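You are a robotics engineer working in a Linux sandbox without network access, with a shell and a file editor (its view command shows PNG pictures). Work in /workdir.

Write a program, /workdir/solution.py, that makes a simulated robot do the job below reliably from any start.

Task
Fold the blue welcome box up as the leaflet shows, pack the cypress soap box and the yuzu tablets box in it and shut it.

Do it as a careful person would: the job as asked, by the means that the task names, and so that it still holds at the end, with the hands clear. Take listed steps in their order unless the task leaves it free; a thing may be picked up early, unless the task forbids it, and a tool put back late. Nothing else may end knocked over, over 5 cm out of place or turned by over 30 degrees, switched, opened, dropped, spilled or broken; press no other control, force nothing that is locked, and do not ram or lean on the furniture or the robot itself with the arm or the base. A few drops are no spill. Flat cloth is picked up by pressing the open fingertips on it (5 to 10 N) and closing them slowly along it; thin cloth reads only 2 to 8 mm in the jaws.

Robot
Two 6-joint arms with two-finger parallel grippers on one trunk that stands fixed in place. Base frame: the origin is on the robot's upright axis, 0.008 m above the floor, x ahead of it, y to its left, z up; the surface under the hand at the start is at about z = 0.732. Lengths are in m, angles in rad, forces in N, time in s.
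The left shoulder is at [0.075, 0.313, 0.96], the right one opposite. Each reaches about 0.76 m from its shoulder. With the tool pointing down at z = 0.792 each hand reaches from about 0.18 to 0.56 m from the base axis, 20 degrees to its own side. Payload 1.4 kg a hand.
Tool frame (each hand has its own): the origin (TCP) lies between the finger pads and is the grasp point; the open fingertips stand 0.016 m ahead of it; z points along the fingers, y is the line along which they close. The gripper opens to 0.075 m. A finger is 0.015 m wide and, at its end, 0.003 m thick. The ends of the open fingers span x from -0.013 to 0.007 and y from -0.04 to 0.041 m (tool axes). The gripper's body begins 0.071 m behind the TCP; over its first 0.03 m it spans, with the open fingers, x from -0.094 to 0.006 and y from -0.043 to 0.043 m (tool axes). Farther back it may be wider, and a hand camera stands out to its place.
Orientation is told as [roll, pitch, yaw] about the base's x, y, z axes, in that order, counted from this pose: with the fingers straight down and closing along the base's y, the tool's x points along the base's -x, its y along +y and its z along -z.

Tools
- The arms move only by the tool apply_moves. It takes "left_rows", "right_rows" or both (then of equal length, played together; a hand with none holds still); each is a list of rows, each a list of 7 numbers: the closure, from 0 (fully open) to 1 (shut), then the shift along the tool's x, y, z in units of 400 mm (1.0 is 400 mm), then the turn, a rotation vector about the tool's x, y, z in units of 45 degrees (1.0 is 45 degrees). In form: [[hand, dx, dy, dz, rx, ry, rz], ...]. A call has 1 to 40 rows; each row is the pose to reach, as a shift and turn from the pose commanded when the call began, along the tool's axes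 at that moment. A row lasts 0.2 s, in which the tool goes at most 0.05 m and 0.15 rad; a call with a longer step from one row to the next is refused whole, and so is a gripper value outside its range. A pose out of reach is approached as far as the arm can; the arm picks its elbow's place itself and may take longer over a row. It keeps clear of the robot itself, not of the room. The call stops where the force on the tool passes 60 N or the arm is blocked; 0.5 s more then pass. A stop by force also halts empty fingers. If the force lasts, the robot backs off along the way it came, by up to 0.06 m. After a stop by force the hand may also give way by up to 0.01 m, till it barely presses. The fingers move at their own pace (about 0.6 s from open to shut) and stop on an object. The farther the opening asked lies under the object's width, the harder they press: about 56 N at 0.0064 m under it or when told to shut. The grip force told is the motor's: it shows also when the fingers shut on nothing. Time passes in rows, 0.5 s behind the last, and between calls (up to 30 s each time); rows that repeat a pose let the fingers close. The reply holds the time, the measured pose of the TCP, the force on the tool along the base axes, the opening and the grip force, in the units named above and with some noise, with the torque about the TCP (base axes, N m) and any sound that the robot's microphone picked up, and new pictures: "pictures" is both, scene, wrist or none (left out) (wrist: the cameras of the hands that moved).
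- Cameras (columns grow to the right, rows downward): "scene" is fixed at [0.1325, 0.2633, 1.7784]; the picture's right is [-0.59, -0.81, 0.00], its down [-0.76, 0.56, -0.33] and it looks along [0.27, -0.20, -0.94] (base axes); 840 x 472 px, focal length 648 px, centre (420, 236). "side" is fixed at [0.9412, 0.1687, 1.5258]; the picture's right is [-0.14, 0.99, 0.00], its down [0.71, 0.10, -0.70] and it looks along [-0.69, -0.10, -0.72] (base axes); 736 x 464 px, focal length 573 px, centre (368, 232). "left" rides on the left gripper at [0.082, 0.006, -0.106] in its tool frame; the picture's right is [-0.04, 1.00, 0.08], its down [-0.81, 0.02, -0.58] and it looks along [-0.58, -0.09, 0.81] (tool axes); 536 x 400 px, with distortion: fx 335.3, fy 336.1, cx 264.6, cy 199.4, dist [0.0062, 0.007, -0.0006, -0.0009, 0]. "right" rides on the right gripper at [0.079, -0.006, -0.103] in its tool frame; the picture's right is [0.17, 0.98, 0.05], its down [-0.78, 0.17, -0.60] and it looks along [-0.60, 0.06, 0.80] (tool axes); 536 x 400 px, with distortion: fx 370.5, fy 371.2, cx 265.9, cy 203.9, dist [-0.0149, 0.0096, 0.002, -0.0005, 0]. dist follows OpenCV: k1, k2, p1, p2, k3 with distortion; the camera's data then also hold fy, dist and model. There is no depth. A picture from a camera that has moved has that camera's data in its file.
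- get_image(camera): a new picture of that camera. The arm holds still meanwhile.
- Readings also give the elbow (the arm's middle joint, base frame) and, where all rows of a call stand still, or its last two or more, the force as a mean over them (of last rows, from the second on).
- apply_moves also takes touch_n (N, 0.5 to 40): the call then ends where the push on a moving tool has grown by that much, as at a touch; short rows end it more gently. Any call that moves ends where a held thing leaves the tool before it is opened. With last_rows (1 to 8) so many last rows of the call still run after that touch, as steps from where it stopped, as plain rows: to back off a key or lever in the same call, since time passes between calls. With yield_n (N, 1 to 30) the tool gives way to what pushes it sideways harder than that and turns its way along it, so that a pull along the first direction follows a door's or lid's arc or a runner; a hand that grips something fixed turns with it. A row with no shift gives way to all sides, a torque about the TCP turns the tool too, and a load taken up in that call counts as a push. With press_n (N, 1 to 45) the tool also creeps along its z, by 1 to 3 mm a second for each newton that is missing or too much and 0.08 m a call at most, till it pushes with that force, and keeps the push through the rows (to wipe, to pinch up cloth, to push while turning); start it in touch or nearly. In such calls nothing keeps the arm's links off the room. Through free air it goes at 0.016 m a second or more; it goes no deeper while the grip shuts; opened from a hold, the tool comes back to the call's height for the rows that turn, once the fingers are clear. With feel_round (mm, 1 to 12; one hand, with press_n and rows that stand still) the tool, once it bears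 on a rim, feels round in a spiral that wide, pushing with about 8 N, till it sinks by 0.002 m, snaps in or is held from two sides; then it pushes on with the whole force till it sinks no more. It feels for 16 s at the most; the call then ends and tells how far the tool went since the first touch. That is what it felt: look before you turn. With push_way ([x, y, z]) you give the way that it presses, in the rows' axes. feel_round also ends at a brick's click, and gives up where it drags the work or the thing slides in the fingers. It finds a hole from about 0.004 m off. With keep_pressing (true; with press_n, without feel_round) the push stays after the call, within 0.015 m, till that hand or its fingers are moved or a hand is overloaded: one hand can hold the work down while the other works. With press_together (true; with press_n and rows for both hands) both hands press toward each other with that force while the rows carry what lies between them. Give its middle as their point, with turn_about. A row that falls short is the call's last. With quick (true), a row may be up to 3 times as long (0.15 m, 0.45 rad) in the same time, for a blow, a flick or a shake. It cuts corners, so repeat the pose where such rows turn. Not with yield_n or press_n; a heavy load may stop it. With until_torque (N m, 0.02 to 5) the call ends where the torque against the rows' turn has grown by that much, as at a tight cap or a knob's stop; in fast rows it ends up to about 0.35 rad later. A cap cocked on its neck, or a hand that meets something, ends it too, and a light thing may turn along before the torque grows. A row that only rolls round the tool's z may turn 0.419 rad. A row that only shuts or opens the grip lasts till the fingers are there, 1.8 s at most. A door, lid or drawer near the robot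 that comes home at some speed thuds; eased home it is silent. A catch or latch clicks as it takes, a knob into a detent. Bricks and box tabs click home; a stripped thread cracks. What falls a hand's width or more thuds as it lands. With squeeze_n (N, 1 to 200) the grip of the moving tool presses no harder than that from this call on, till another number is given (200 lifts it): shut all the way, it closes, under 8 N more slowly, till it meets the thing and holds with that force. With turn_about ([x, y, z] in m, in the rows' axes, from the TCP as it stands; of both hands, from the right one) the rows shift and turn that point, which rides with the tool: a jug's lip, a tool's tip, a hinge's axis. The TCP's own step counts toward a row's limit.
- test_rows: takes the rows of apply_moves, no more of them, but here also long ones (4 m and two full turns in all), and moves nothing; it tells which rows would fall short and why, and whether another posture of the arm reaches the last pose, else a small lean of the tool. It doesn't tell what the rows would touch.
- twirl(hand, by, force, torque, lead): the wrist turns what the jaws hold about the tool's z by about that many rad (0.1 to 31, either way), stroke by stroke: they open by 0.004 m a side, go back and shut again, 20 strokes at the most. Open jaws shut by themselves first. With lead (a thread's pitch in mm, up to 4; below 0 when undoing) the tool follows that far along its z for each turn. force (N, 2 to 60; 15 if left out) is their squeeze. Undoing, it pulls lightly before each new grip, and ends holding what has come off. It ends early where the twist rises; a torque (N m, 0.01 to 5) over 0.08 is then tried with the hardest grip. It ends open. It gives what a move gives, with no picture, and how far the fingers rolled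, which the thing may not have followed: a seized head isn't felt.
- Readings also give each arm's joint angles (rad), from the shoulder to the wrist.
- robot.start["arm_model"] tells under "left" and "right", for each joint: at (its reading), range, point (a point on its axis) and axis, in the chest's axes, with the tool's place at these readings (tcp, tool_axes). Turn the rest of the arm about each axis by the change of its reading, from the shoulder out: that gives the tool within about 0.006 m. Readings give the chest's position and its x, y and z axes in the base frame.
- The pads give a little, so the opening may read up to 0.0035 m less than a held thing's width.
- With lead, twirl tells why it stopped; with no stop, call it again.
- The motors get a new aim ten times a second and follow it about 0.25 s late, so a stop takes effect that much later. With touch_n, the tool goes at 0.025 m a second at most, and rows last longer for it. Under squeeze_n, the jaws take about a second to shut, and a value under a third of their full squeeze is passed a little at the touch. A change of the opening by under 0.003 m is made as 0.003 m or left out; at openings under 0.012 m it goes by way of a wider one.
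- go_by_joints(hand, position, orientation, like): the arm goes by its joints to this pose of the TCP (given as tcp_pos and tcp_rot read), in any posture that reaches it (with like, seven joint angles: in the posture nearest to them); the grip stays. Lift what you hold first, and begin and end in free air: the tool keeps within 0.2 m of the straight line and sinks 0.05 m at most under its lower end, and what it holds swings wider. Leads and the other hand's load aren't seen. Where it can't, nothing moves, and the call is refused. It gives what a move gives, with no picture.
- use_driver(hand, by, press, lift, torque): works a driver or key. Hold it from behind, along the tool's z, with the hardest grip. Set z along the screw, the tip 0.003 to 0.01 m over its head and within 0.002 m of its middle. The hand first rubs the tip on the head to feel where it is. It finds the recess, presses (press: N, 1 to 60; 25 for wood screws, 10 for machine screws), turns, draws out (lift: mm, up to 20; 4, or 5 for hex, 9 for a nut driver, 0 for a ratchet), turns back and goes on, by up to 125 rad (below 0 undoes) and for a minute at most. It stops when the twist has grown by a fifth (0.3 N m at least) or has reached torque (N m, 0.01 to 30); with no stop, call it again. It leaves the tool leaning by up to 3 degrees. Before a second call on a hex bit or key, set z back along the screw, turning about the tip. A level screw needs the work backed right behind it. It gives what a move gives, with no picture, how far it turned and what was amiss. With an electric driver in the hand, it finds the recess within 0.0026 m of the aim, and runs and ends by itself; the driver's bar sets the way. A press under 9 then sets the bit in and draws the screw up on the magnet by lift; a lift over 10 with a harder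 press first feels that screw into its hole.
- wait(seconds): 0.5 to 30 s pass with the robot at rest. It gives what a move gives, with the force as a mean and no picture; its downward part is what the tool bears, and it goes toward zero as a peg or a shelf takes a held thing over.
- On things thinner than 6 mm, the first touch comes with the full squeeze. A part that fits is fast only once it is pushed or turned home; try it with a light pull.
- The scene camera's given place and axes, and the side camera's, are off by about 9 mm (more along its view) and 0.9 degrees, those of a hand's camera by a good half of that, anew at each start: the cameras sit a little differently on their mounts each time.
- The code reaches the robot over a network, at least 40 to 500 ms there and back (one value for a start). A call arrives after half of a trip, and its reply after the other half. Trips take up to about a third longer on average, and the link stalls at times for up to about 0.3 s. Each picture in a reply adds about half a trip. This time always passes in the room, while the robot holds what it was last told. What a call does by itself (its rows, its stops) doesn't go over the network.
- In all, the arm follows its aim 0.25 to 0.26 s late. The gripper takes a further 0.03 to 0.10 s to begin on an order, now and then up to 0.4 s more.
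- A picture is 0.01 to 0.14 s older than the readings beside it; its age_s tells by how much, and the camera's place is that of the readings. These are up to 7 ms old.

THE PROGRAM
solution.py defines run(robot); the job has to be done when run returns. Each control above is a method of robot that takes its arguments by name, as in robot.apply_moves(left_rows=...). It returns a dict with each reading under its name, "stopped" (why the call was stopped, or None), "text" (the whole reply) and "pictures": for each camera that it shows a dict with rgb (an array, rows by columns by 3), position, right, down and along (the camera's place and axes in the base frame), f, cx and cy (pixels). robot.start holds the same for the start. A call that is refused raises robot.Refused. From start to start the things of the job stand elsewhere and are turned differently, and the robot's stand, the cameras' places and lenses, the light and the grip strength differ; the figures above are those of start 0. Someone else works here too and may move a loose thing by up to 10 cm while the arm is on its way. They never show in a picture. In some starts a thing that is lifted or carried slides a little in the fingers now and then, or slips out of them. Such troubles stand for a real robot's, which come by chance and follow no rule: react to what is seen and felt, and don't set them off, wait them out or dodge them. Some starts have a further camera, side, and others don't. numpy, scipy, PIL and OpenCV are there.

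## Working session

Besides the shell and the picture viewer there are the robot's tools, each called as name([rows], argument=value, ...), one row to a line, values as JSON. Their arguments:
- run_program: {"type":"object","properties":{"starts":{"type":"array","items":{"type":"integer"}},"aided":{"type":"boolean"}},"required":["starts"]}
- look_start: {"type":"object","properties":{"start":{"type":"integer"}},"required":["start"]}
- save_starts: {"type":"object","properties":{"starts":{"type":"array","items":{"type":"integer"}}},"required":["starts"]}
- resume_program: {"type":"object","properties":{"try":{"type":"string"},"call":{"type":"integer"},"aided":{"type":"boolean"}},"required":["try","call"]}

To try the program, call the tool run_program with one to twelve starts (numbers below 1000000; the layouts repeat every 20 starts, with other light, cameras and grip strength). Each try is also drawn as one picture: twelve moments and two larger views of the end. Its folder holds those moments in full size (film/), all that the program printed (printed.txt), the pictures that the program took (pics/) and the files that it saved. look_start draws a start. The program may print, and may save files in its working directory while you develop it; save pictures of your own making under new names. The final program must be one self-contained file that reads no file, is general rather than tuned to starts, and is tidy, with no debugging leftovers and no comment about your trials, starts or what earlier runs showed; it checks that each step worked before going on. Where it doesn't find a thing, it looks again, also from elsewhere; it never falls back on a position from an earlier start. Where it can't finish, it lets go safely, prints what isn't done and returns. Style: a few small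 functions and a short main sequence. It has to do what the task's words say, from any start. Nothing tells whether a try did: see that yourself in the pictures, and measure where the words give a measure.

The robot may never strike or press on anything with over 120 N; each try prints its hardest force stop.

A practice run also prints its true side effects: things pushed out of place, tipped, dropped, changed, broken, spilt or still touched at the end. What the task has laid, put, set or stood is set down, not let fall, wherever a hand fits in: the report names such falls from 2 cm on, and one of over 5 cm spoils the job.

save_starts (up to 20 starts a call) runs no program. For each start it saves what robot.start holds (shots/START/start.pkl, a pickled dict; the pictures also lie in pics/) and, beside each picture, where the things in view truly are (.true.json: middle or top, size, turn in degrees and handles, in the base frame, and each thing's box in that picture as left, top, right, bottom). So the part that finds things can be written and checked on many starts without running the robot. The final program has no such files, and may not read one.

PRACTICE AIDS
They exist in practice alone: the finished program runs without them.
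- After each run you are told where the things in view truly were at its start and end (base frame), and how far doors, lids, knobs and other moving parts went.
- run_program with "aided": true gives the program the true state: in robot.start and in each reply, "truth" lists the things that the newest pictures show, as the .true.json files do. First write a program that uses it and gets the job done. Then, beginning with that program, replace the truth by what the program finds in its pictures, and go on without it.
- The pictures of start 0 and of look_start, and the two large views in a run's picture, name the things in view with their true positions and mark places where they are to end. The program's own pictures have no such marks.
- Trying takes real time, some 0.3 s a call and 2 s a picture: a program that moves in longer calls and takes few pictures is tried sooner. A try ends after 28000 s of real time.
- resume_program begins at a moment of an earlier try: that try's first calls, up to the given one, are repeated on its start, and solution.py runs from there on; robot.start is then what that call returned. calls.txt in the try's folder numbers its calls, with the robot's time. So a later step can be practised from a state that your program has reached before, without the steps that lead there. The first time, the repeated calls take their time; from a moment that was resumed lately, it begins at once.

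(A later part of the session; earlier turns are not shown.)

```bash
cd /workdir && cat src/a_geo.py src/b_box.py src/c_see.py src/d_arm.py
```

```text
"""Folds the mailer box, packs the two small boxes in it and shuts it.

Lengths are in mm, angles in degrees, forces in N; poses are 4x4 matrices. The box frame lies on the table under the
middle of the box's floor, with x toward the lid. Moves are written for the left hand and mirrored for the right.
"""
import re
from collections import namedtuple
from contextlib import suppress
from itertools import product

import cv2
import numpy as np
from scipy.ndimage import uniform_filter1d
from scipy.spatial.transform import Rotation

inv, norm = np.linalg.inv, np.linalg.norm
HANDS = ('left', 'right')
SIDE = {'left': 1, 'right': -1}
OTHER = {'left': 'right', 'right': 'left'}
DOWN = np.diag([-1., 1., -1.])


def turn(axis, deg):
    x, y, z = axis
    k = np.array([[0, -z, y], [z, 0, -x], [-y, x, 0]], float)
    a = np.radians(deg)
    return np.eye(3) + np.sin(a) * k + (1 - np.cos(a)) * k @ k


def rx(deg):
    return turn((1, 0, 0), deg)


def ry(deg):
    return turn((0, 1, 0), deg)


def rz(deg):
    return turn((0, 0, 1), deg)


def from_vec(v):
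    n = norm(v)
    return turn(np.asarray(v) / n, n) if n > 1e-12 else np.eye(3)


def to_vec(r):
    return Rotation.from_matrix(r).as_rotvec(degrees=True)


def pose(r=np.eye(3), p=(0, 0, 0)):
    m = np.eye(4)
    m[:3, :3], m[:3, 3] = r, p
    return m


def nudge(v):
    """The pose for a shift v[:3] and a rotation vector v[3:]."""
    return pose(from_vec(v[3:6]), v[:3])


def about(point, axis, deg):
    r = turn(axis, deg)
    return pose(r, point - r @ point)


def carry(m, points):
    return np.asarray(points, float) @ m[:3, :3].T + m[:3, 3]


def between(a, b, s):
    return pose(a[:3, :3] @ from_vec(s * to_vec(a[:3, :3].T @ b[:3, :3])), a[:3, 3] * (1 - s) + b[:3, 3] * s)


def gap(a, b):
    """The distance and the angle between two poses."""
    return norm(a[:3, 3] - b[:3, 3]), norm(to_vec(a[:3, :3].T @ b[:3, :3]))


def read_pose(reply, hand):
    r = Rotation.from_euler('xyz', reply[hand + '_tcp_rot']).as_matrix()
    return pose(r @ DOWN, 1000 * np.array(reply[hand + '_tcp_pos']))


def camera_pose(pic):
    r = Rotation.from_matrix(np.stack([pic['right'], pic['down'], pic['along']], 1)).as_matrix()
    return pose(r, 1000 * np.array(pic['position']))


def project(pic, cam, points):
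    p = (np.asarray(points, float) - cam[:3, 3]) @ cam[:3, :3]
    z = np.maximum(p[..., 2], 1.)
    x, y = p[..., 0] / z, p[..., 1] / z
    k1, k2, p1, p2 = pic.get('dist', np.zeros(5))[:4]
    r = np.minimum(x * x + y * y, 2.)
    f, near = 1 + k1 * r + k2 * r * r, r < 2
    x, y = (x * f + near * (2 * p1 * x * y + p2 * (r + 2 * x * x)),
            y * f + near * (p1 * (r + 2 * y * y) + 2 * p2 * x * y))
    return np.stack([pic['f'] * x + pic['cx'] - .5, pic.get('fy', pic['f']) * y + pic['cy'] - .5], -1)


def sample(image, uv):
    uv = np.clip(uv, -1e4, 1e4).astype(np.float32)
    return cv2.remap(image, uv[..., 0], uv[..., 1], cv2.INTER_LINEAR)


def solve(residuals, sigma, tolerance, x):
    """Robust least squares with a prior of zero +- sigma: the parameters and their information matrix."""
    prior = np.diag(np.power(sigma, -2.))
    for _ in range(3):
        r = residuals(x)
        j = np.stack([(residuals(x + .01 * e) - r) / .01 for e in np.eye(len(x))], 1)
        weighted = j.T / (1 + (r / tolerance) ** 2)
        information = weighted @ j + prior
        x = x - np.linalg.solve(information, weighted @ r + prior @ x)
    return x, information


# ---------------------------------------------------------------- the box's shape

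CARD = 3.


def cut_blank():
    """name: (parent, a point on the crease, the crease's axis, outline) for each panel of the flat blank."""
    def both(half):
        return half + [(x, -y) for x, y in half[::-1]]

    tuck = [(209, 77.3), (238, 77.3), (246.5, 76), (254.5, 70.8), (259.6, 62.7), (260.9, 54)]
    ear = [(54.8, 90), (54.8, 134.7), (57.8, 137.7), (91.7, 137.7), (106, 113.2), (107.9, 90)]
    wing = [(111.2, 82.2), (117.6, 99.8), (128.1, 112.1), (140, 121.9), (155, 131.1), (185.9, 131.1), (202.4, 82.2)]
    panels = {'floor': (None, (0, 1, 0), both([(51.5, 93.2), (-51.5, 93.2)])),
              'front': ('floor', (0, 1, 0), both([(-51.5, 90), (-109.4, 90)])),
              'back': ('floor', (0, -1, 0), both([(51.5, 90), (109.5, 90)])),
              'lid': ('back', (0, -1, 0), both([(109.5, 82.2), (209, 82.2)])),
              'tuck': ('lid', (0, -1, 0), both(tuck))}
    for hand, s in SIDE.items():
        for name, parent, outline in (
                ('front ear', 'front', [(-x, y) for x, y in ear]), ('back ear', 'back', ear), ('wing', 'lid', wing),
                ('outer', 'floor', [(-52.8, 93.2), (-52.8, 151.4), (52.8, 151.4), (52.8, 93.2)]),
                ('top', hand + ' outer', [(-49, 151.4), (-49, 158.1), (49, 158.1), (49, 151.4)]),
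                ('inner', hand + ' top', [(-48.8, 158.1), (-46, 214.6), (46, 214.6), (48.8, 158.1)])):
            panels[f'{hand} {name}'] = (parent, (s, 0, 0), [(x, s * y) for x, y in outline])
    return {name: (parent, np.r_[outline[0], 0.], axis, np.c_[outline, np.zeros(len(outline))])
            for name, (parent, axis, outline) in panels.items()}


PANELS = cut_blank()


def card_surfaces():
    """The planes that bound the panels (plane, blue or not, panel) and points on their rims (point, tangent, panel)."""
    planes, rims = [], []
    for n, (name, (_, _, _, outline)) in enumerate(PANELS.items()):
        creases = [(p, axis) for other, (parent, p, axis, _) in PANELS.items() if name in (other, parent)]
        planes += [(0, 0, s, -CARD / 2, 1, n) for s in (1, -1)]
        for a, b in zip(outline, np.roll(outline, 1, 0)):
            along = (b - a) / norm(b - a)
            out = np.cross(along, (0, 0, 1))
            out *= np.sign(out @ (a - outline.mean(0)))
            planes.append((*out, -out @ a, any(norm(np.cross([a - p, b - p], axis)) < .1 for p, axis in creases), n))
            rims += [(*p[:2], s * CARD / 2, *along, n) for s in (1, -1)
                     for p in np.linspace(a, b, int(norm(b - a) / 5) + 2)[1:-1]]
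    planes, rims = np.array(planes), np.array(rims)
    return planes[:, :4], planes[:, 4] > 0, planes[:, 5].astype(int), rims[:, :3], rims[:, 3:6], rims[:, 6].astype(int)


PLANES, PLANE_BLUE, PLANE_PANEL, RIM, RIM_ALONG, RIM_PANEL = card_surfaces()


def panel_poses(folds):
    """Each panel's pose in the box frame at these angles of the creases."""
    poses = {None: pose(p=(0, 0, CARD / 2))}
    for name, (parent, point, axis, _) in PANELS.items():
        poses[name] = poses[parent] @ about(point, axis, folds[name]) if folds.get(name) else poses[parent]
    return {name: poses[name] for name in PANELS}


def outlines(place, folds):
    return [carry(place @ m, PANELS[name][3]) for name, m in panel_poses(folds).items()]


def rim_points(folds, which, ahead=0.):
    m = np.array(list(panel_poses(folds).values()))[RIM_PANEL[which]]
    return np.einsum('nij,nj->ni', m[:, :3, :3], RIM[which] + ahead * RIM_ALONG[which]) + m[:, :3, 3]


def meets_blue(folds, eye, rays):
    """Whether each ray first meets a blue face of the card, and not a brown cut edge or nothing."""
    planes = np.einsum('ni,nij->nj', PLANES, inv(list(panel_poses(folds).values()))[PLANE_PANEL])
    slope = (planes[:, :3] @ rays.T).astype(np.float32) + 1e-9
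    depth = -(planes @ np.r_[eye, 1]).astype(np.float32)[:, None] / slope
    nearest, blue = np.full(len(rays), np.inf), np.zeros(len(rays), bool)
    for n in range(len(PANELS)):
        own = PLANE_PANEL == n
        entries = np.where(slope[own] < 0, depth[own], 0)
        entry = entries.max(0)
        hit = entry < np.minimum(nearest, np.where(slope[own] > 0, depth[own], np.inf).min(0))
        nearest[hit], blue[hit] = entry[hit], PLANE_BLUE[own][entries[:, hit].argmax(0)]
    return blue


# ---------------------------------------------------------------- seeing

BLUE = 1.55  # the card's blue over its red, at the least, in a balanced picture
CELL = 2.
MAP = np.stack(np.meshgrid(np.arange(-100, 900, CELL), np.arange(-700, 700, CELL), 0., indexing='ij'), -1)[:, :, 0]


def cells(points):
    """Where points lie in MAP, as OpenCV's columns and rows."""
    return np.round((points - MAP[0, 0])[:, 1::-1] / CELL).astype(np.int32)


def cooled(pic, gain):
    """A picture with its blue raised against its red."""
    return {**pic, 'rgb': cv2.transform(pic['rgb'], np.diag([gain ** -.5, 1, gain ** .5]))}


class View:
    """A picture and the pose of its camera."""

    def __init__(self, pic, camera):
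        self.pic, self.camera = pic, camera
        rgb = pic['rgb'].astype(np.float32)
        soft = cv2.GaussianBlur(rgb, (0, 0), .7)
        self.tint = rgb[..., 2] - rgb[..., 0]
        cold = (soft[..., 2] - soft[..., 0]) / (soft.sum(2) + 30)
        self.blue = np.clip(cold / np.clip(.7 * np.median(np.r_[cold[cold > .04], .17]), .06, .12), -1, 1)
        warm = soft[..., 0] - soft[..., 2]
        self.bare = cv2.erode(np.uint8(warm > max(8, .45 * np.percentile(warm, 80))), np.ones((5, 5)))

    def borders(self, camera, folds):
        """The rim points at which blue should end, their pixels and the outward normals there."""
        which = np.arange(len(RIM))
        points, ahead = rim_points(folds, which), rim_points(folds, which, 1.)
        rays = points - camera[:3, 3]
        aside = np.cross(rays, ahead - points)
        aside *= (.5 / self.pic['f'] * norm(rays, axis=1) / (norm(aside, axis=1) + 1e-9))[:, None]
        inner, outer = meets_blue(folds, camera[:3, 3], np.r_[rays - aside, rays + aside]).reshape(2, -1)
        aside *= (1. * inner - outer)[:, None]
        uv, on, off = project(self.pic, camera, [points, ahead, points + aside])
        normals = (on - uv)[:, ::-1] * (1, -1)
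        normals *= (np.sign(((off - uv) * normals).sum(1)) / (norm(normals, axis=1) + 1e-9))[:, None]
        keep = (inner != outer) & (uv > 6).all(1) & (uv < np.subtract(self.blue.shape[::-1], 7)).all(1)
        keep[keep] = meets_blue(folds, camera[:3, 3], (rays - 4.5 * aside)[keep])  # a face seen edge-on shows no colour
        return which[keep], uv[keep], normals[keep]

    def edges(self, camera, folds, reach):
        """Like borders, but with the pixels at which blue does end, looked for within reach."""
        which, uv, normals = self.borders(camera, folds)
        if not len(which):
            return which, uv, normals
        steps = np.arange(-reach - 2.5, reach + 2.6, .5)
        lines, along = uv[:, None] + steps[:, None] * normals[:, None], normals[:, None, ::-1] * (1, -1)
        tint, blue = (sum(sample(m, lines + k * along) for k in (-1, 0, 1)) / 3 for m in (self.tint, self.blue))
        drop = tint[:, 2:-6] - tint[:, 6:-2]
        ends = (blue[:, :-8] > .6) & (np.minimum(blue[:, 6:-2], blue[:, 8:]) < .2)
        i, k = np.arange(len(uv)), np.argmax((drop * ends)[:, 1:-1], 1) + 1
        a, b, c = drop[i, k - 1], drop[i, k], drop[i, k + 1]
        offset = steps[k + 4] + .25 * (a - c) / np.minimum(a - 2 * b + c, -1e-3)
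        seen = uv + offset[:, None] * normals
        across, aside = (np.abs(seen @ d.T - (uv * d).sum(1)) for d in (normals, along[:, 0]))
        rivals = (normals @ normals.T > .8) & (aside < 5) & (across < np.abs(offset)[:, None] - 1)
        found = ends[i, k] & (b >= np.maximum(a, c)) & (b > 8) & ~rivals.any(1)
        return which[found], seen[found], normals[found]

    def support(self, place, folds):
        """How well the picture bears out the box's borders, less the bare table that shows where card should be."""
        _, uv, normals = self.borders(inv(place) @ self.camera, folds)
        if not len(uv):
            return 0.
        inner, *outer = np.maximum(sample(self.blue, np.array([uv + k * normals for k in (-1.8, .8, 1.6)])), 0)
        shape = np.zeros_like(self.bare)
        for p in outlines(place, folds):
            cv2.fillConvexPoly(shape, np.round(project(self.pic, self.camera, p)).astype(np.int32), 1)
        pixel = norm((self.camera - place)[:3, 3]) / self.pic['f']
        return np.sum(inner * (1 - 1.7 * np.minimum(*outer)) - .3) - np.count_nonzero(shape & self.bare) * pixel ** 2 / 15

    def from_above(self, image, height):
        """An image of this view, laid out on MAP at that height."""
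        return sample(image, project(self.pic, self.camera, MAP + (0, 0, height)))


def fit_edges(views, model, sigma, reaches):
    """Fits x so that model(x), each view's camera in the box frame and the folds, explains the edges seen.

    Gives x, its information matrix and the number of rim points that agree."""
    x = np.zeros(len(sigma))
    for reach in reaches:
        cameras, folds = model(x)
        found = [view.edges(camera, folds, reach) for view, camera in zip(views, cameras)]

        def misses(y):
            cameras, folds = model(y)
            return np.concatenate([((project(view.pic, camera, rim_points(folds, which)) - uv) * normals).sum(1)
                                   for view, camera, (which, uv, normals) in zip(views, cameras, found)])

        x, information = solve(misses, sigma, reach / 4, x)
    return x, information, np.sum(np.abs(misses(x)) < .8)


def search_box(view, place, folds, reach, turns):
    """The place near this one at which the box's silhouette covers the blue in the picture best, and how well."""
    half = int(300 / CELL)
    (column, row), = cells(place[None, :3, 3])
    size = 2 * (half + int(reach / CELL)) + 1
    blue = cv2.getRectSubPix(view.from_above(view.blue, place[2, 3]), (size, size), (float(column), float(row)))
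    eye, found = view.camera[:3, 3] - place[:3, 3], []
    for deg in turns:
        turned, shape = pose(rz(deg) @ place[:3, :3]), np.zeros((2 * half + 1,) * 2, np.float32)
        for p in outlines(turned, folds):
            shadow = eye + (p - eye) * eye[2] / (eye[2] - p[:, 2:])
            cv2.fillConvexPoly(shape, np.round(shadow[:, 1::-1] / CELL + half).astype(np.int32), 1)
        pattern = 2 * shape - cv2.dilate(shape, np.ones((17, 17)))
        _, score, _, at_cell = cv2.minMaxLoc(cv2.matchTemplate(blue, pattern, cv2.TM_CCORR))
        shift = CELL * (np.array(at_cell[::-1]) - int(reach / CELL))
        found.append((pose(p=place[:3, 3] + (*shift, 0)) @ turned, score / np.abs(pattern).sum()))
    return max(found, key=lambda f: f[1])


def aim_camera(view, place, spread):
    """The camera's pose, within spread of the given one, at which the flat blank covers the blue in the picture best."""
    inside = np.zeros(MAP.shape[:2], np.uint8)
    for p in outlines(place, {}):
        cv2.fillConvexPoly(inside, cells(p), 1)
    signs = (2. * inside - cv2.dilate(inside, np.ones((21, 21))))[::4, ::4]
    points, signs = MAP[::4, ::4][signs != 0] + (0, 0, place[2, 3] + CARD), signs[signs != 0]
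    camera = view.camera
    for limit in (spread, spread / 2.5, spread / 6):
        tilts = np.linspace(-limit, limit, 9)
        camera = max((camera @ nudge((0, 0, 3 * z, a, b, c)) for a, b, c, z in product(tilts, tilts, *[tilts[1::3]] * 2)),
                     key=lambda m: sample(view.blue, project(view.pic, m, points[None]))[0] @ signs)
    return camera


def fit_camera(view, place, spreads):
    """The camera's pose over the flat blank and its information matrix, or None; its aim may be off by these spreads."""
    def fit(camera):
        x, information, count = fit_edges([view], lambda y: ([camera @ nudge(y)], {}), [15] * 3 + [3] * 3, (14, 9, 5, 3, 2))
        return count, camera @ nudge(x), information

    count, camera, information = max((fit(inv(place) @ aim_camera(view, place, s)) for s in spreads), key=lambda f: f[0])
    return (camera, information) if count > max(60, .25 * len(view.borders(camera, {})[0])) else None


def fit_box(views, place, folds, free):
    """The box's place and free folds from a close guess at them, and the number of rim points that agree."""
    def state(y):
        return place @ pose(rz(y[2]), (*y[:2], 0)), {**folds, **{name: folds[name] + d for name, d in zip(free, y[3:])}}

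    def model(y):
        moved, bent = state(y)
        return [inv(moved) @ view.camera for view in views], bent

    x, _, count = fit_edges(views, model, [10, 10, 5] + [2] * len(free), (8, 4, 2, 2))
    return *state(x), count


def track_box(views, place, folds, choices):
    """The box's place and folds now, from what they were; each of the choices lists what some folds may have become."""
    def refine(place, folds):
        for _ in range(2):
            for choice in choices:
                folds = max(({**folds, **change} for change in choice),
                            key=lambda f: sum(view.support(place, f) for view in views))
            place, folds, count = fit_box(views, place, folds, free)
        return place, folds, count

    named = {name for choice in choices for name in choice[0]}
    free = [name for name in folds if name in named or folds['left outer'] < 82]  # rolled sides make the tray rigid
    guesses = [place, search_box(views[0], place, folds, 130, range(-40, 41, 2))[0]]
    if np.less(gap(*guesses), (5, 2.5)).all():
        guesses.pop()
    return max((refine(guess, folds) for guess in guesses), key=lambda fit: fit[2])


# ---------------------------------------------------------------- the arms

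TIP = 16.3
OPEN = 75.
MIRROR = np.diag([1., -1., 1., 1.])
JOINTS = [0, 1, 3, 4, 5, 6]
MASSES = np.array([.1, 1.47, .98, .47, .4, .65])  # kg, of the link behind each joint
SAG = np.array([0, .05, .05, .35, .1, 0])  # degrees per N m that the joints' readings miss
PLAY = np.array([0, 0, 0, .12, .1, 0])
STIFFNESS = np.array([80, 80, 80, 30, 15, 15])  # N m per rad
ERRORS = np.array([2] * 6 + [15] * 3 + [1] * 3 + [3, 3, 6] + [.5] * 3)  # of the joints, the base and the camera's mount
Row = namedtuple('Row', 'q tool tip effort')


class Trouble(Exception):
    """A step has gone wrong."""


class Arm:
    """An arm's kinematics, its calibration and what it was last told."""

    def __init__(self, start, hand):
        model, chest = start['arm_model'][hand], np.array(start['chest position'])
        self.zero, self.range = (np.degrees(model[k])[JOINTS] for k in ('at', 'range'))
        self.range[2, 0] = 24  # the elbow is kept short of its dead point
        self.points = 1000 * (np.array(model['point'])[JOINTS] + chest)
        self.axes = np.array([a / norm(a) for a in np.array(model['axis'])[JOINTS]])
        self.tool = pose(Rotation.from_matrix(np.array(model['tool_axes']).T).as_matrix(), 1000 * (model['tcp'] + chest))
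        self.hand, self.offsets, self.base, self.mount = hand, np.zeros(6), np.eye(4), np.eye(4)
        self.read(start)
        self.settle(self.width)
        self.lens = start['pictures'][hand]
        self.eye = pose(p=(0, 0, -TIP)) @ self.bracket(self.lens)

    def read(self, reply):
        rounded = np.degrees(reply[self.hand + '_joint angles'])[JOINTS]
        self.q = self.inverse(read_pose(reply, self.hand), rounded, (-360, 360))[0]
        self.width, self.grip = 1000 * reply[self.hand + '_gripper_width'], reply[self.hand + '_grasp_force']

    def holds_item(self):
        return 36 < self.width < 62 and self.grip > 1

    def settle(self, width):
        """Takes the measured pose as the commanded one, as the robot does after a stop."""
        self.told = Row(self.q, self.forward(self.q)[0], self.tip(), np.r_[width, 0, 0, 0])

    def fall_short(self, before, miss):
        """Takes the last row back toward the one before, by the distance and the angle that the robot has refused."""
        s = min(1, np.dot(miss, (1, 2)) / (np.dot(gap(before.tool, self.told.tool), (1, 2)) + 1e-6))
        q, effort = self.told.q * (1 - s) + before.q * s, self.told.effort * (1 - s) + before.effort * s
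        self.told = Row(q, self.forward(q)[0], between(self.told.tip, before.tip, s), effort)

    def forward(self, q):
        """The tool's pose, and a point and the axis of each joint."""
        m, points, axes = np.eye(4), [], []
        for point, axis, deg in zip(self.points, self.axes, q - self.zero):
            m = m @ about(point, axis, deg)
            points.append(carry(m, point))
            axes.append(m[:3, :3] @ axis)
        return m @ self.tool, np.array(points), np.array(axes)

    def inverse(self, goal, q, limits):
        """The joint angles near q for a pose of the tool, and by how much they miss it."""
        for _ in range(30):
            m, points, axes = self.forward(q)
            miss = np.r_[goal[:3, 3] - m[:3, 3], 3 * to_vec(goal[:3, :3] @ m[:3, :3].T)]
            if norm(miss) < .02:
                break
            j = np.vstack([np.radians(np.cross(axes, m[:3, 3] - points)).T, 3 * axes.T])
            for _ in range(2):  # once more without the joints that are at their limits
                step = np.linalg.solve(j.T @ j + 1e-3 * np.eye(6), j.T @ miss)
                j = j * (np.clip(q + step, *limits) != q)
            q = np.clip(q + step * min(1, 25 / np.abs(step).max()), *limits)
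        return q, norm(miss)

    def bend(self, q):
        """How far the joints give under the arm's own weight, beyond their readings."""
        tool, p, axes = self.forward(q)
        middles = np.array([p[1], *(p[1:4] + p[2:5]) / 2, p[5], carry(tool, (-44, 0, -85))])
        load = np.array([np.cross(MASSES[j:] @ (middles[j:] - p[j]), (0, 0, -.00981)) @ axes[j] for j in range(6)])
        return SAG * load + PLAY * np.tanh(load / .03)

    def tip(self):
        """The true pose of the point between the fingertips."""
        return self.base @ self.forward(self.q + self.offsets + self.bend(self.q))[0] @ pose(p=(0, 0, TIP))

    def bracket(self, pic):
        """The camera's pose on the tool, as its data give it."""
        return inv(self.forward(self.q)[0]) @ camera_pose(pic)

    def camera(self, pic):
        return self.tip() @ pose(p=(0, 0, -TIP)) @ self.bracket(pic) @ self.mount

    def sees(self, tip, points):
        """How many of the points the camera has in view at that pose of the tip."""
        uv = project(self.lens, tip @ self.eye, points) / self.lens['rgb'].shape[1::-1]
        return np.all((uv > .04) & (uv < (.96, .75)), 1).sum()

    def command(self, tip, push, q):
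        """The joint angles to ask for so that the tip is at that pose and pushes with that force, and the miss."""
        tip = inv(self.base) @ tip
        true, miss = self.inverse(tip @ pose(p=(0, 0, -TIP)), q + self.offsets, self.range.T)
        _, points, axes = self.forward(true)
        torques = np.cross(axes, tip[:3, 3] - points) @ (push @ self.base[:3, :3]) / 1000
        return true - self.offsets - self.bend(true - self.offsets) + torques * (np.degrees(1 / STIFFNESS) + SAG), miss

    def row(self, tip, effort, q):
        q, miss = self.command(tip, effort[1:], q)
        if miss > 60:
            raise Trouble(f'a pose is out of the {self.hand} hand\'s reach')
        return Row(q, self.forward(q)[0], tip, effort)

    def encode(self, row):
        m = inv(self.told.tool) @ row.tool
        return np.r_[np.clip(1 - row.effort[0] / OPEN, 0, 1), m[:3, 3] / 400, to_vec(m[:3, :3]) / 45].tolist()

    def room(self, tip):
        """The margin that a pose of the tip leaves to the joints' limits and to the stand's beam."""
        q, miss = self.command(tip, np.zeros(3), np.array([0., 40, 80, 50, 90, 0]))
        parts = carry(self.forward(q)[0], [(-44, 0, -78), (90, 0, -118)])
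        beam = np.hypot(parts[:, 0] - 145, np.maximum(parts[:, 2] - 880, 0)) - (79, 55)
        return min(*(q - self.range[:, 0]), *(self.range[:, 1] - q), *beam) - miss

    def calibrate(self, sightings, place):
        """Fits the joints' offsets, the base and the camera's mount to pictures of the flat blank."""
        def camera(x, q, bracket):
            return nudge(x[6:12]) @ inv(place) @ self.forward(q + x[:6])[0] @ bracket @ nudge(x[12:])

        def misses(x):
            slips = [(weight, inv(seen) @ camera(x, q, bracket)) for q, bracket, seen, weight in fits]
            return np.concatenate([weight @ np.r_[m[:3, 3], to_vec(m[:3, :3])] for weight, m in slips])

        x, fits = np.zeros(18), []
        for q, bracket, pic in sightings:
            fit = fit_camera(View(pic, place @ camera(x, q, bracket)), place, (1, 4) if len(fits) > 3 else (1, 4, 12))
            if fit:
                spread = .64 * inv(fit[1]) + np.diag([.3] * 3 + [.08] * 3) ** 2
                fits.append((q, bracket, fit[0], np.linalg.cholesky(inv(spread)).T))
                x, _ = solve(misses, ERRORS, 3 if len(fits) > 4 else 100, x)
        if len(fits) < 6 or np.median(np.abs(misses(x))) > 2:
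            return None
        return x[:6], place @ nudge(x[6:12]) @ inv(place), nudge(x[12:])
```

```bash
cd /workdir && cat src/e_rig.py src/f_items.py src/h_pack.py
```

```text
# ---------------------------------------------------------------- moving and looking

def at(x, y, z, yaw=-90., out=0., back=0., lean=0., swing=0., width=0., spot=(0, 0, 0), push=(0, 0, 0)):
    """A waypoint: the pose that puts a spot near the tip (tool axes) at x, y, z, and the effort (opening and push).

    The hand leans toward its own side by out, toward the robot by back and toward its camera by lean; swing turns the
    leaning hand about the upright."""
    tip = pose(rz(swing) @ ry(-back) @ rx(-out) @ rz(yaw) @ ry(-lean) @ DOWN, (x, y, z)) @ pose(p=np.negative(spot))
    return tip, np.r_[width, push].astype(float)


def shifted(way, *shift):
    return pose(p=shift) @ way[0], way[1]


def pushing(way, *push):
    return way[0], np.r_[way[1][0], push]


def opened(way, width):
    return way[0], np.r_[width, way[1][1:]]


def mirrored(hand, m):
    return m if hand == 'left' else MIRROR @ m @ MIRROR


TABLE = 740.
SHOULDER = np.array([75., 313.])
HOME = pose(p=(380, 0, TABLE))  # where the box is folded
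PARK = at(-105, 225, 175, yaw=-60, out=20, width=OPEN)
ABREAST = at(10, 215, 175, yaw=-105, out=20, width=OPEN)
AWAY = at(-180, 530, 210, yaw=-30, width=OPEN)


class Rig:
    """The robot with its arms and cameras, and the box as it was last seen."""

    def __init__(self, robot):
        self.robot, self.arms = robot, {hand: Arm(robot.start, hand) for hand in HANDS}
        self.scene = camera_pose(robot.start['pictures']['scene'])
        self.frame, self.place, self.folds, self.heard = HOME, HOME, dict.fromkeys(PANELS, 0.), ''
        self.goal, self.busy, self.gains = HOME[0, 3], 'left', dict.fromkeys(('scene', *HANDS), 1.)

    def in_place(self, slack=1):
        """Whether the box lies straight ahead, at the distance that is its goal for now."""
        off = self.place[0, 3] - self.goal, self.place[1, 3], gap(self.place, HOME)[1]
        return np.all(np.abs(off) < np.multiply(slack, (12, 20, 4)))

    def own(self, hand, m):
        """A pose as it is written in that hand's waypoints."""
        return mirrored(hand, inv(self.frame) @ m)

    def here(self, hand):
        """The hand's last waypoint, without its push."""
        told = self.arms[hand].told
        return pushing((self.own(hand, told.tip), told.effort), 0, 0, 0)

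    def trail(self, hand):
        """How far the hand has stayed short of its last waypoint."""
        return (self.here(hand)[0] - self.own(hand, self.arms[hand].tip()))[:3, 3]

    def room(self, hand, way):
        return self.arms[hand].room(self.frame @ mirrored(hand, way[0]))

    def sees(self, hand, way, points):
        return self.arms[hand].sees(self.frame @ mirrored(hand, way[0]), points)

    def plan(self, ways, step):
        """Rows, each for all hands that move, on straight lines through the waypoints."""
        rows = [{hand: self.arms[hand].told for hand in ways}]
        for i in range(max(map(len, ways.values()))):
            was, goals = rows[-1], {}
            for hand, way in ways.items():
                tip, (width, x, y, z) = way[min(i, len(way) - 1)]
                goals[hand] = self.frame @ mirrored(hand, tip), np.r_[width, self.frame[:3, :3] @ (x, SIDE[hand] * y, z)]
            count = 1 + int(max(max(*np.divide(gap(was[hand].tip, tip), (step, 7)), norm((effort - was[hand].effort)[1:]) / 6)
                                for hand, (tip, effort) in goals.items()))
            for s in np.arange(1, count + 1) / count:
                rows.append({hand: self.arms[hand].row(between(was[hand].tip, tip, s),
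                                                       was[hand].effort * (1 - s) + effort * s, rows[-1][hand].q)
                             for hand, (tip, effort) in goals.items()})
        return rows[1:]

    def bridge(self, rows):
        """The rows with more of them between those that lie too far apart for the robot."""
        out = [{hand: self.arms[hand].told for hand in rows[0]}]
        for row in rows:
            was = out[-1]
            count = 1 + int(max(max(np.divide(gap(was[hand].tool, r.tool), (45, 7.8))) for hand, r in row.items()))
            for s in np.arange(1, count + 1) / count:
                angles = {hand: was[hand].q * (1 - s) + r.q * s for hand, r in row.items()}
                out.append({hand: row[hand]._replace(q=q, tool=self.arms[hand].forward(q)[0]) for hand, q in angles.items()})
        return out[1:]

    def go(self, hand, way, other=None, step=35., hold=0, **options):
        """Moves a hand, and with it the other one, through waypoints and holds the last for so many rows."""
        rows = self.plan({h: w if isinstance(w, list) else [w] for h, w in ((hand, way), (OTHER[hand], other)) if w}, step)
        rows, self.busy = rows + rows[-1:] * hold, hand
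        while rows:
            rows, options = self.play(self.bridge(rows), options), {}

    def play(self, rows, options):
        """Sends one call's worth of rows and gives those that remain."""
        told = {hand: arm.told for hand, arm in self.arms.items()}
        reply = self.robot.apply_moves(**{hand + '_rows': [self.arms[hand].encode(row[hand]) for row in rows[:40]]
                                          for hand in rows[0]}, **options)
        text, steps = reply['text'], [{**told, **row} for row in [told, *rows]]
        ended = re.search(r'(?:in |\()row (\d+)', text)
        done = int(ended.group(1)) if ended else min(40, len(rows))
        self.heard += ' '.join(re.findall(r'heard.*', text))
        for hand, arm in self.arms.items():
            arm.read(reply)
            arm.told = steps[done][hand]
            short = re.search(hand + r' hand out of reach.*?short by ([\d.]+) m and ([\d.]+) rad', text)
            if reply['stopped']:
                arm.settle(arm.told.effort[0])
            elif short:
                arm.fall_short(steps[done - 1][hand], np.array(short.groups(), float) * (1000, 57.3))
        if reply['stopped'] and 'left the tool' in text:
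            return steps[done + 1:] or steps[-1:]
        if reply['stopped'] or ended and any(gap(self.arms[h].told.tip, row.tip)[0] > 15 for h, row in rows[-1].items()):
            raise Trouble(f"a move has ended early ({reply['stopped'] or 'out of reach'})")
        return [] if ended else rows[40:]

    def park(self, way=PARK):
        self.frame = HOME
        self.go('left', way, way, hold=1, squeeze_n=200)
        for hand, arm in self.arms.items():
            if np.greater(gap(arm.told.tip, arm.tip()), (9, 4)).any():
                arm.settle(OPEN)
                self.go(hand, way, hold=1)

    def withdraw(self, hand):
        """Lowers a small box that the hand still holds, lets go and lifts the hand off the work."""
        arm = self.arms[hand]
        if arm.holds_item():
            self.go(hand, shifted(self.here(hand), 0, 0, 5 - self.here(hand)[0][2, 3]), step=10)
        for share in (0, .2, .5):  # a hand that cannot rise as it is turned turns toward PARK on the way
            tip, effort = self.own(hand, arm.tip()), np.r_[min(OPEN, arm.width + 10), 0, 0, 0]
            high = pose(between(tip, PARK[0], share)[:3, :3], (*tip[:2, 3], max(130, tip[2, 3])))
            with suppress(Trouble):
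                self.go(hand, [(tip, effort)] * 4 + [(high, effort), PARK], squeeze_n=200)
                return

    def retreat(self):
        """Takes away first the hand that was at work, and then the one that may be holding the box."""
        self.frame = HOME
        for hand in (self.busy, OTHER[self.busy]):
            self.withdraw(hand)
        self.park()

    def view(self, camera):
        pic = cooled(self.robot.get_image(camera=camera)['pictures'][camera], self.gains[camera])
        return View(pic, self.scene if camera == 'scene' else self.arms[camera].camera(pic))

    def balance(self, camera, views):
        """Undoes a camera's warm cast, where the flat blank looks grey in these views; gives them corrected."""
        points = carry(self.place, [list(product(range(-90, 240, 10), range(-80, 81, 10), [CARD]))])
        ratios = [blue / red for view in views
                  for red, _, blue in sample(view.pic['rgb'], project(view.pic, view.camera, points))[0] if red]
        gain = BLUE / np.clip(np.percentile(ratios + [BLUE], 70), 1, BLUE)
        self.gains[camera] *= gain
        return [View(cooled(view.pic, gain), view.camera) for view in views]

    def look(self, *choices, hands=HANDS):
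        """Sees where the box is and how it is folded, and makes its frame that of the next moves."""
        views = [self.view(camera) for camera in ('scene', *hands)]
        if self.folds['front'] > 45 and any('front' in choice[0] for choice in choices):
            self.park(ABREAST)  # only from here does the rim of an upright front wall stand out against the table
            views += [self.view(hand) for hand in HANDS]
            self.park()
        self.place, self.folds, count = track_box(views, self.place, self.folds, choices)
        self.frame = self.place
        if count < min(80, 30 * len(views)):
            raise Trouble('the box is not to be seen')


def angles(name, low, high, step=3):
    return [{name: deg} for deg in range(low, high + 1, step)]


def find_blank(rig):
    """Finds the flat blank in the scene camera, and that camera's true pose over it."""
    for way in (AWAY, shifted(AWAY, 150, -100, 50), PARK):
        rig.park(way)
        view = rig.view('scene')
        rig.place, score = search_box(view, pose(p=(340, 0, TABLE)), {}, 280, range(-70, 71, 2))
        fit = score > .55 and fit_camera(*rig.balance('scene', [view]), rig.place, [1])
        if fit:
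            rig.scene = rig.place @ fit[0]
            return
    raise Trouble('the flat box is not to be seen')


SURVEY = [(-90, 10, 0, 150), (-90, -20, 20, 90), (-60, 0, -15, 150), (-30, 25, 0, 90), (0, 0, 10, 150), (0, 45, -15, 150),
          (0, -20, -15, 90), (40, 25, 20, 90), (45, 55, -10, 150), (80, 55, 20, 100), (80, 20, 0, 150), (80, 25, 30, 150)]


def survey(rig, hand):
    """Pictures of the blank from a hand's camera at each of SURVEY's yaws, leans and heights."""
    arm, rim, postures, views = rig.arms[hand], carry(rig.place, RIM), [], []
    for yaw, out, back, z in SURVEY:
        ways = [at(x - HOME[0, 3], y, z, yaw, out, back, width=OPEN)
                for x in range(240, 450, 40) for y in range(-120, 330, 40) if np.hypot(x, y) < 450]
        ways.sort(key=lambda w: -rig.sees(hand, w, rim))
        way = next((w for w in ways if rig.room(hand, w) > 8), None)
        if way:
            try:
                rig.go(hand, way, hold=2)
            except Trouble:  # a picture from where the hand has got to serves as well
                rig.go(hand, rig.here(hand), hold=2)
            views.append(rig.view(hand))
            postures.append((arm.q + arm.bend(arm.q), arm.bracket(views[-1].pic)))
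    rig.go(hand, [at(-60, 250, 190, yaw=20, width=OPEN), AWAY])
    return [(*posture, view.pic) for posture, view in zip(postures, rig.balance(hand, views))]


def calibrate(rig):
    """Finds the blank and measures both arms' errors against it."""
    for _ in range(3):
        find_blank(rig)
        fits = {hand: arm.calibrate(survey(rig, hand), rig.place) for hand, arm in rig.arms.items()}
        now = track_box([rig.view('scene')], rig.place, {}, [])[0]
        if all(fits.values()) and gap(now, rig.place)[0] < 2:
            break
    else:
        raise Trouble('the arms could not be measured against the box')
    for hand, arm in rig.arms.items():
        arm.offsets, arm.base, arm.mount = fits[hand]
    tip = HOME @ at(-60, 0, 50)[0]
    read = [arm.row(mirrored(hand, tip), np.zeros(4), arm.q).tool[:2, 3] for hand, arm in rig.arms.items()]
    centred = pose(p=(*np.mean(read, 0) - tip[:2, 3], 0))
    rig.place, rig.scene = centred @ rig.place, centred @ rig.scene
    for arm in rig.arms.values():
        arm.base = centred @ arm.base
        arm.told = arm.told._replace(tip=arm.tip())


# ---------------------------------------------------------------- finding the small boxes

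LENGTHS, WIDTHS, HEIGHT = range(68, 101, 4), range(44, 57, 4), 17.
Item = namedtuple('Item', 'score place size')


def surfaces(view):
    """A picture's colours on a log scale, how much each pixel looks like wood, and how much like a pale carton."""
    rgb = view.pic['rgb'].astype(np.float32)
    light = rgb.sum(2) + 30
    wood = np.clip((-view.tint / light - .06) / .04, 0, 1)
    pale = np.clip(5 * light / np.average(light, weights=wood + 1e-6) - 2, 0, 1) * (view.blue < .6)
    return np.log(rgb + 30), wood, pale.astype(np.float32)


def edge_maps(image):
    """How clearly an edge runs across the rows, and across the columns, at each cell of an image."""
    down, right = (norm(cv2.Sobel(cv2.blur(image, size), cv2.CV_32F, *order), axis=2) / 8
                   for size, order in (((3, 1), (0, 1)), ((1, 3), (1, 0))))
    return [np.maximum(a - 2 * b - .01, 0) / (a + .02) for a, b in ((down, right), (right, down))]


def item_scores(view, maps, frame, grid):
    """For each point of a grid, how well a small box along the frame's x fits there, and its best length and width."""
    (colours, wood, pale), camera = maps, inv(frame) @ view.camera
    high, low = (project(view.pic, camera, grid + (0, 0, z)) for z in (HEIGHT, 0))
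    inner, outer = (cv2.boxFilter(sample(wood, low), -1, size, normalize=False) for size in ((39, 59), (53, 73)))
    score, sizes = (outer - inner) / (53 * 73 - 39 * 59) * cv2.blur(sample(pale, high), (19, 31)), []
    edges, toward = [edge_maps(sample(colours, uv)) for uv in (high, low)], camera[:3, 3] - grid
    for axis, spans, side in ((0, LENGTHS, WIDTHS[0]), (1, WIDTHS, LENGTHS[0])):
        top, foot = (uniform_filter1d(m[axis], int(side / CELL) + 1, 1 - axis) for m in edges)
        ahead, behind = (top + .4 * foot * (s * toward[..., axis] > .15 * toward[..., 2]) for s in (1, -1))
        pairs = np.array([np.roll(ahead, -k, axis) * np.roll(behind, k, axis) for k in np.int32(np.divide(spans, 2 * CELL))])
        score *= np.sqrt(np.abs(pairs.max(0)))
        sizes.append(np.take(spans, pairs.argmax(0)))
    return score, np.stack(sizes, -1)


def apart(items):
    """The items, the clearest first, without those that overlap a clearer one."""
    kept = []
    for item in sorted(items, key=lambda i: -i.score):
        if all(gap(item.place, other.place)[0] > 55 for other in kept):
            kept.append(item)
    return kept


def find_items(view, centre, reach):
    """What looks like a small box on the table within reach of a point."""
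    steps, maps, found = np.arange(-reach - 70, reach + 70, CELL), surfaces(view), []
    grid = np.stack(np.meshgrid(steps, steps, 0., indexing='ij'), -1)[:, :, 0]
    for deg in range(0, 180, 4):
        frame = pose(rz(deg), (*centre[:2], TABLE))
        score, sizes = item_scores(view, maps, frame, grid)
        peaks = (score > .12) & (score == cv2.dilate(score, np.ones((25, 25)))) & (norm(grid, axis=2) < reach)
        found += [Item(s, frame @ pose(p=p), size) for s, p, size in zip(score[peaks], grid[peaks], sizes[peaks])]
    return apart(found)


def spot_items(rig, count):
    """That many small boxes outside of the big one, as the scene camera and the hands' cameras see them together."""
    for way in (AWAY, at(-80, 380, 230, yaw=0, width=OPEN), at(-100, 260, 230, yaw=-30, width=OPEN)):
        rig.park(way)
        scene, seen = rig.view('scene'), []
        for hand in HANDS:
            seen += [item for view in (scene, rig.view(hand)) for item in find_items(view, (450, 280 * SIDE[hand]), 350)
                     if item.place[1, 3] * SIDE[hand] > 0 and gap(item.place, rig.place)[0] > 80]
        items = apart(item._replace(score=sum(i.score for i in seen if gap(i.place, item.place)[0] < 15)) for item in seen)
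        if len(items) >= count and items[count - 1].score > .4:
            return items[:count]
    raise Trouble('a small box is not to be seen')


# ---------------------------------------------------------------- handling the small boxes

def nearer_hand(item):
    return 'left' if item.place[1, 3] > 0 else 'right'


def best_grasp(rig, hand, item):
    """Makes the item's frame that of the next moves; gives the yaw and the leans that reach it best."""
    def ease(grasp):
        room = min(8, *(rig.room(hand, at(0, 0, z, **grasp)) for z in (5, 60)))
        return room - abs(grasp['lean'] - 12) / 10 - abs(grasp['out']) / 3 - at(0, 0, 0, **grasp)[0][:3, 0] @ forward

    rig.frame = item.place
    forward = rig.own(hand, np.eye(4))[:3, 0]
    return max((dict(yaw=yaw, lean=lean, out=out) for yaw in (0, 180) for lean in (0, 12, 22, 32)
                for out in (0, -8, 8, -16, 16)), key=ease)


def look_closely(rig, hand, item, ways, reach):
    """Finds a small box anew from the first of these waypoints that shows all of it, drawn back as far as that needs."""
    corners = carry(item.place, list(product((-52, 52), (-32, 32), (0, HEIGHT))))
    ways = [shifted(way, *back * way[0][:2, 0], 0) for back in range(0, 61, 10) for way in ways]
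    rig.go(hand, max(ways, key=lambda way: (min(3, rig.room(hand, way)), rig.sees(hand, way, corners))), hold=1)
    found = find_items(rig.view(hand), item.place[:3, 3], reach)
    if not found:
        raise Trouble('a small box is no longer where it was')
    return found[0]


def take(rig, hand, item):
    """Grips a small box across its width, looking at it twice on the way down; gives the hand's lean."""
    x, y = item.place[:2, 3] - SHOULDER * (1, SIDE[hand])
    rig.frame = pose(rz(np.degrees(np.arctan2(y, x))), item.place[:3, 3])
    high = [at(-45 - 1.5 * lean, 0, 130, yaw=0, lean=lean, width=OPEN) for lean in (0, 10, 20, 30)]
    item = look_closely(rig, hand, item, high, 120)
    item = look_closely(rig, hand, item, [at(0, 0, 60, width=OPEN, **best_grasp(rig, hand, item))], 25)
    grasp = best_grasp(rig, hand, item)
    rig.go(hand, [at(0, 0, z, width=OPEN, **grasp) for z in (60, 5)], step=15)
    if item.size[0] < 1.7 * item.size[1]:  # the stubby soap box is solid and heavy
        rig.go(hand, opened(rig.here(hand), 0), hold=6, squeeze_n=8)
    else:
        grip_gently(rig, hand)
    carry_to(rig, hand, [at(0, 0, 26, **grasp)])
    return grasp['lean']


def grip_gently(rig, hand):
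    """Narrows the jaws bit by bit till they hold, each time from afar, as their own steps would crush a carton."""
    for width in np.arange(51.5, 38, -.1):
        rig.go(hand, opened(rig.here(hand), width + 6), hold=1, squeeze_n=200)
        rig.go(hand, opened(rig.here(hand), width), hold=2, squeeze_n=3)
        if rig.arms[hand].grip > 2.3:
            return


def carry_to(rig, hand, ways, step=25.):
    rig.go(hand, [opened(way, rig.arms[hand].told.effort[0]) for way in ways], step=step)
    if not rig.arms[hand].holds_item():
        raise Trouble('a small box is not in the jaws')


def set_down(rig, hand, way):
    """Lowers what the hand holds till it rests, and lets it go."""
    carry_to(rig, hand, [shifted(way, 0, 0, 12), way] + [pushing(way, 0, 0, -2)] * 3, step=12)
    loose = opened(way, rig.arms[hand].width + 7)
    rig.go(hand, [loose] * 4 + [shifted(loose, 0, 0, 90)], step=20, squeeze_n=200)


def flat_goal(rig):
    """Where the flat blank is to lie: as near to HOME as the leaflet, which stands somewhere behind it, surely allows."""
    ways = np.array([rz(deg)[:, 0] for deg in range(-22, 23, 2)]).T
    behind = np.maximum((np.vstack(outlines(rig.place, {})) @ ways).max(0), 530)
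    room = (behind - (np.vstack(outlines(np.eye(4), {})) @ ways).max(0)) / ways[0]
    return min(HOME[0, 3], room.min())


def work_area(rig, x):
    """How far each cell of MAP is from where the blank and the hands will pass."""
    free = np.ones(MAP.shape[:2], np.uint8)
    for s in np.linspace(0, 1, 12):
        for p in outlines(between(rig.place, pose(p=(x, 0, TABLE)), s), {}):
            cv2.fillConvexPoly(free, cells(p), 0)
    for near, far, side in ((x - 110, 480, 200), (x - 55, 435, 215), (325, 375, 260), (x, max(x + 261, 575), 135)):
        cv2.fillConvexPoly(free, cells(np.array([(near, -side, 0), (near, side, 0), (far, side, 0), (far, -side, 0)])), 0)
    return CELL * cv2.distanceTransform(free, cv2.DIST_L2, 5)


def in_the_way(item, area, margin):
    points = [(a * item.size[0], b * item.size[1], 0) for a in (-.5, 0, .5) for b in (-.5, .5)]
    columns, rows = cells(carry(item.place, points)).T
    return area[rows, columns].min() < margin


def bare_table(view, distance):
    """How far each cell of MAP is from the table's rim and from other things than the small box at that distance."""
    colours, wood, pale = (cv2.blur(view.from_above(m, TABLE), (3, 3)) for m in surfaces(view))
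    ring, table = (distance > 60) & (distance < 90), wood * pale > .3
    if table[ring].mean() < .3:
        return np.zeros_like(wood)
    change = colours - np.median(colours[ring & table], 0)
    steep = cv2.morphologyEx(colours, cv2.MORPH_GRADIENT, np.ones((3, 3))).max(2)
    odd = ((np.ptp(change, axis=2) > .2) | (np.abs(change.mean(2)) > .4) | (steep > .1)) & (distance > 62)
    _, marks, sizes, _ = cv2.connectedComponentsWithStats(np.uint8(odd))
    room = CELL * cv2.distanceTransform(np.uint8(~odd | (sizes[marks, cv2.CC_STAT_AREA] < 150)), cv2.DIST_L2, 5)
    _, patches = cv2.connectedComponents(np.uint8(room > 12))
    return room * (patches == patches.flat[distance.argmin()])


def free_spot(rig, hand, item, area):
    """A place near a small box that is clear of everything and of the work area, and easy to reach."""
    distance, reach = (norm(MAP[..., :2] - p, axis=2) for p in (item.place[:2, 3], SHOULDER * (1, SIDE[hand])))
    room = np.maximum(*(bare_table(rig.view(camera), distance) for camera in ('scene', hand)))
    clearance = cv2.erode(np.minimum(room, area), np.ones(np.int32(item.size / CELL)))
    merit = np.minimum(clearance, 30) - 100 * (clearance < 12) - distance / 20 - np.maximum(np.abs(reach - 370) - 110, 0) / 4
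    if merit.max() < -20:
        raise Trouble('there is no free place for a small box that is in the way')
    return pose(p=MAP.reshape(-1, 3)[merit.argmax()] + (0, 0, TABLE))


def set_aside(rig, item, area):
    hand = nearer_hand(item)
    spot, lean = free_spot(rig, hand, item, area), take(rig, hand, item)
    rig.frame = spot
    carry_to(rig, hand, [at(0, 0, 24, yaw=0, lean=lean)])
    set_down(rig, hand, at(0, 0, 5, yaw=0, lean=lean))


def make_room(rig):
    """Sets the small boxes aside where they are in the way."""
    rig.goal = flat_goal(rig)
    area = work_area(rig, rig.goal)
    for margin in range(13, 0, -2):
        items = [item for item in spot_items(rig, 2) if in_the_way(item, area, margin)]
        if not items:
            rig.park()
            rig.look()
            return
        attempt(rig, set_aside, items[0], area)
    raise Trouble('a small box stays in the way')


def put_in(rig, item, level):
    """Lays a small box in the tray, on so many others; the hand leans back, so that the wrist clears the open lid."""
    hand = nearer_hand(item)
    lean = take(rig, hand, item)
    rig.frame = rig.place
    carry_to(rig, hand, [at(20, 310, 30, yaw=-20, lean=lean), at(-25, 235, 30, lean=lean)])
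    rig.look(hands=[])
    carry_to(rig, hand, [at(0, y, 92, lean=lean, back=14) for y in (200, 0)])
    set_down(rig, hand, at(12, 0, CARD + 11 + level * HEIGHT, lean=lean, back=14))
    rig.go(hand, shifted(rig.here(hand), -15, 150, 20))


def contents(rig):
    """The colour in the middle of the tray, apart from its brightness."""
    view = rig.view('scene')
    points = carry(rig.place, [[(x, y, 25) for x in range(-10, 31, 2) for y in range(-30, 31, 2)]])
    colour = np.median(sample(surfaces(view)[0], project(view.pic, view.camera, points))[0], 0)
    return colour - colour.mean()


def pack(rig):
    packed = 0
    for _ in range(8):
        item = min(spot_items(rig, 2 - packed), key=lambda i: i.size[0])
        before = contents(rig)
        attempt(rig, put_in, item, packed)
        rig.look()
        packed += int(norm(contents(rig) - before) > .12)
        if packed == 2:
            return
    raise Trouble('a small box could not be put in')
```

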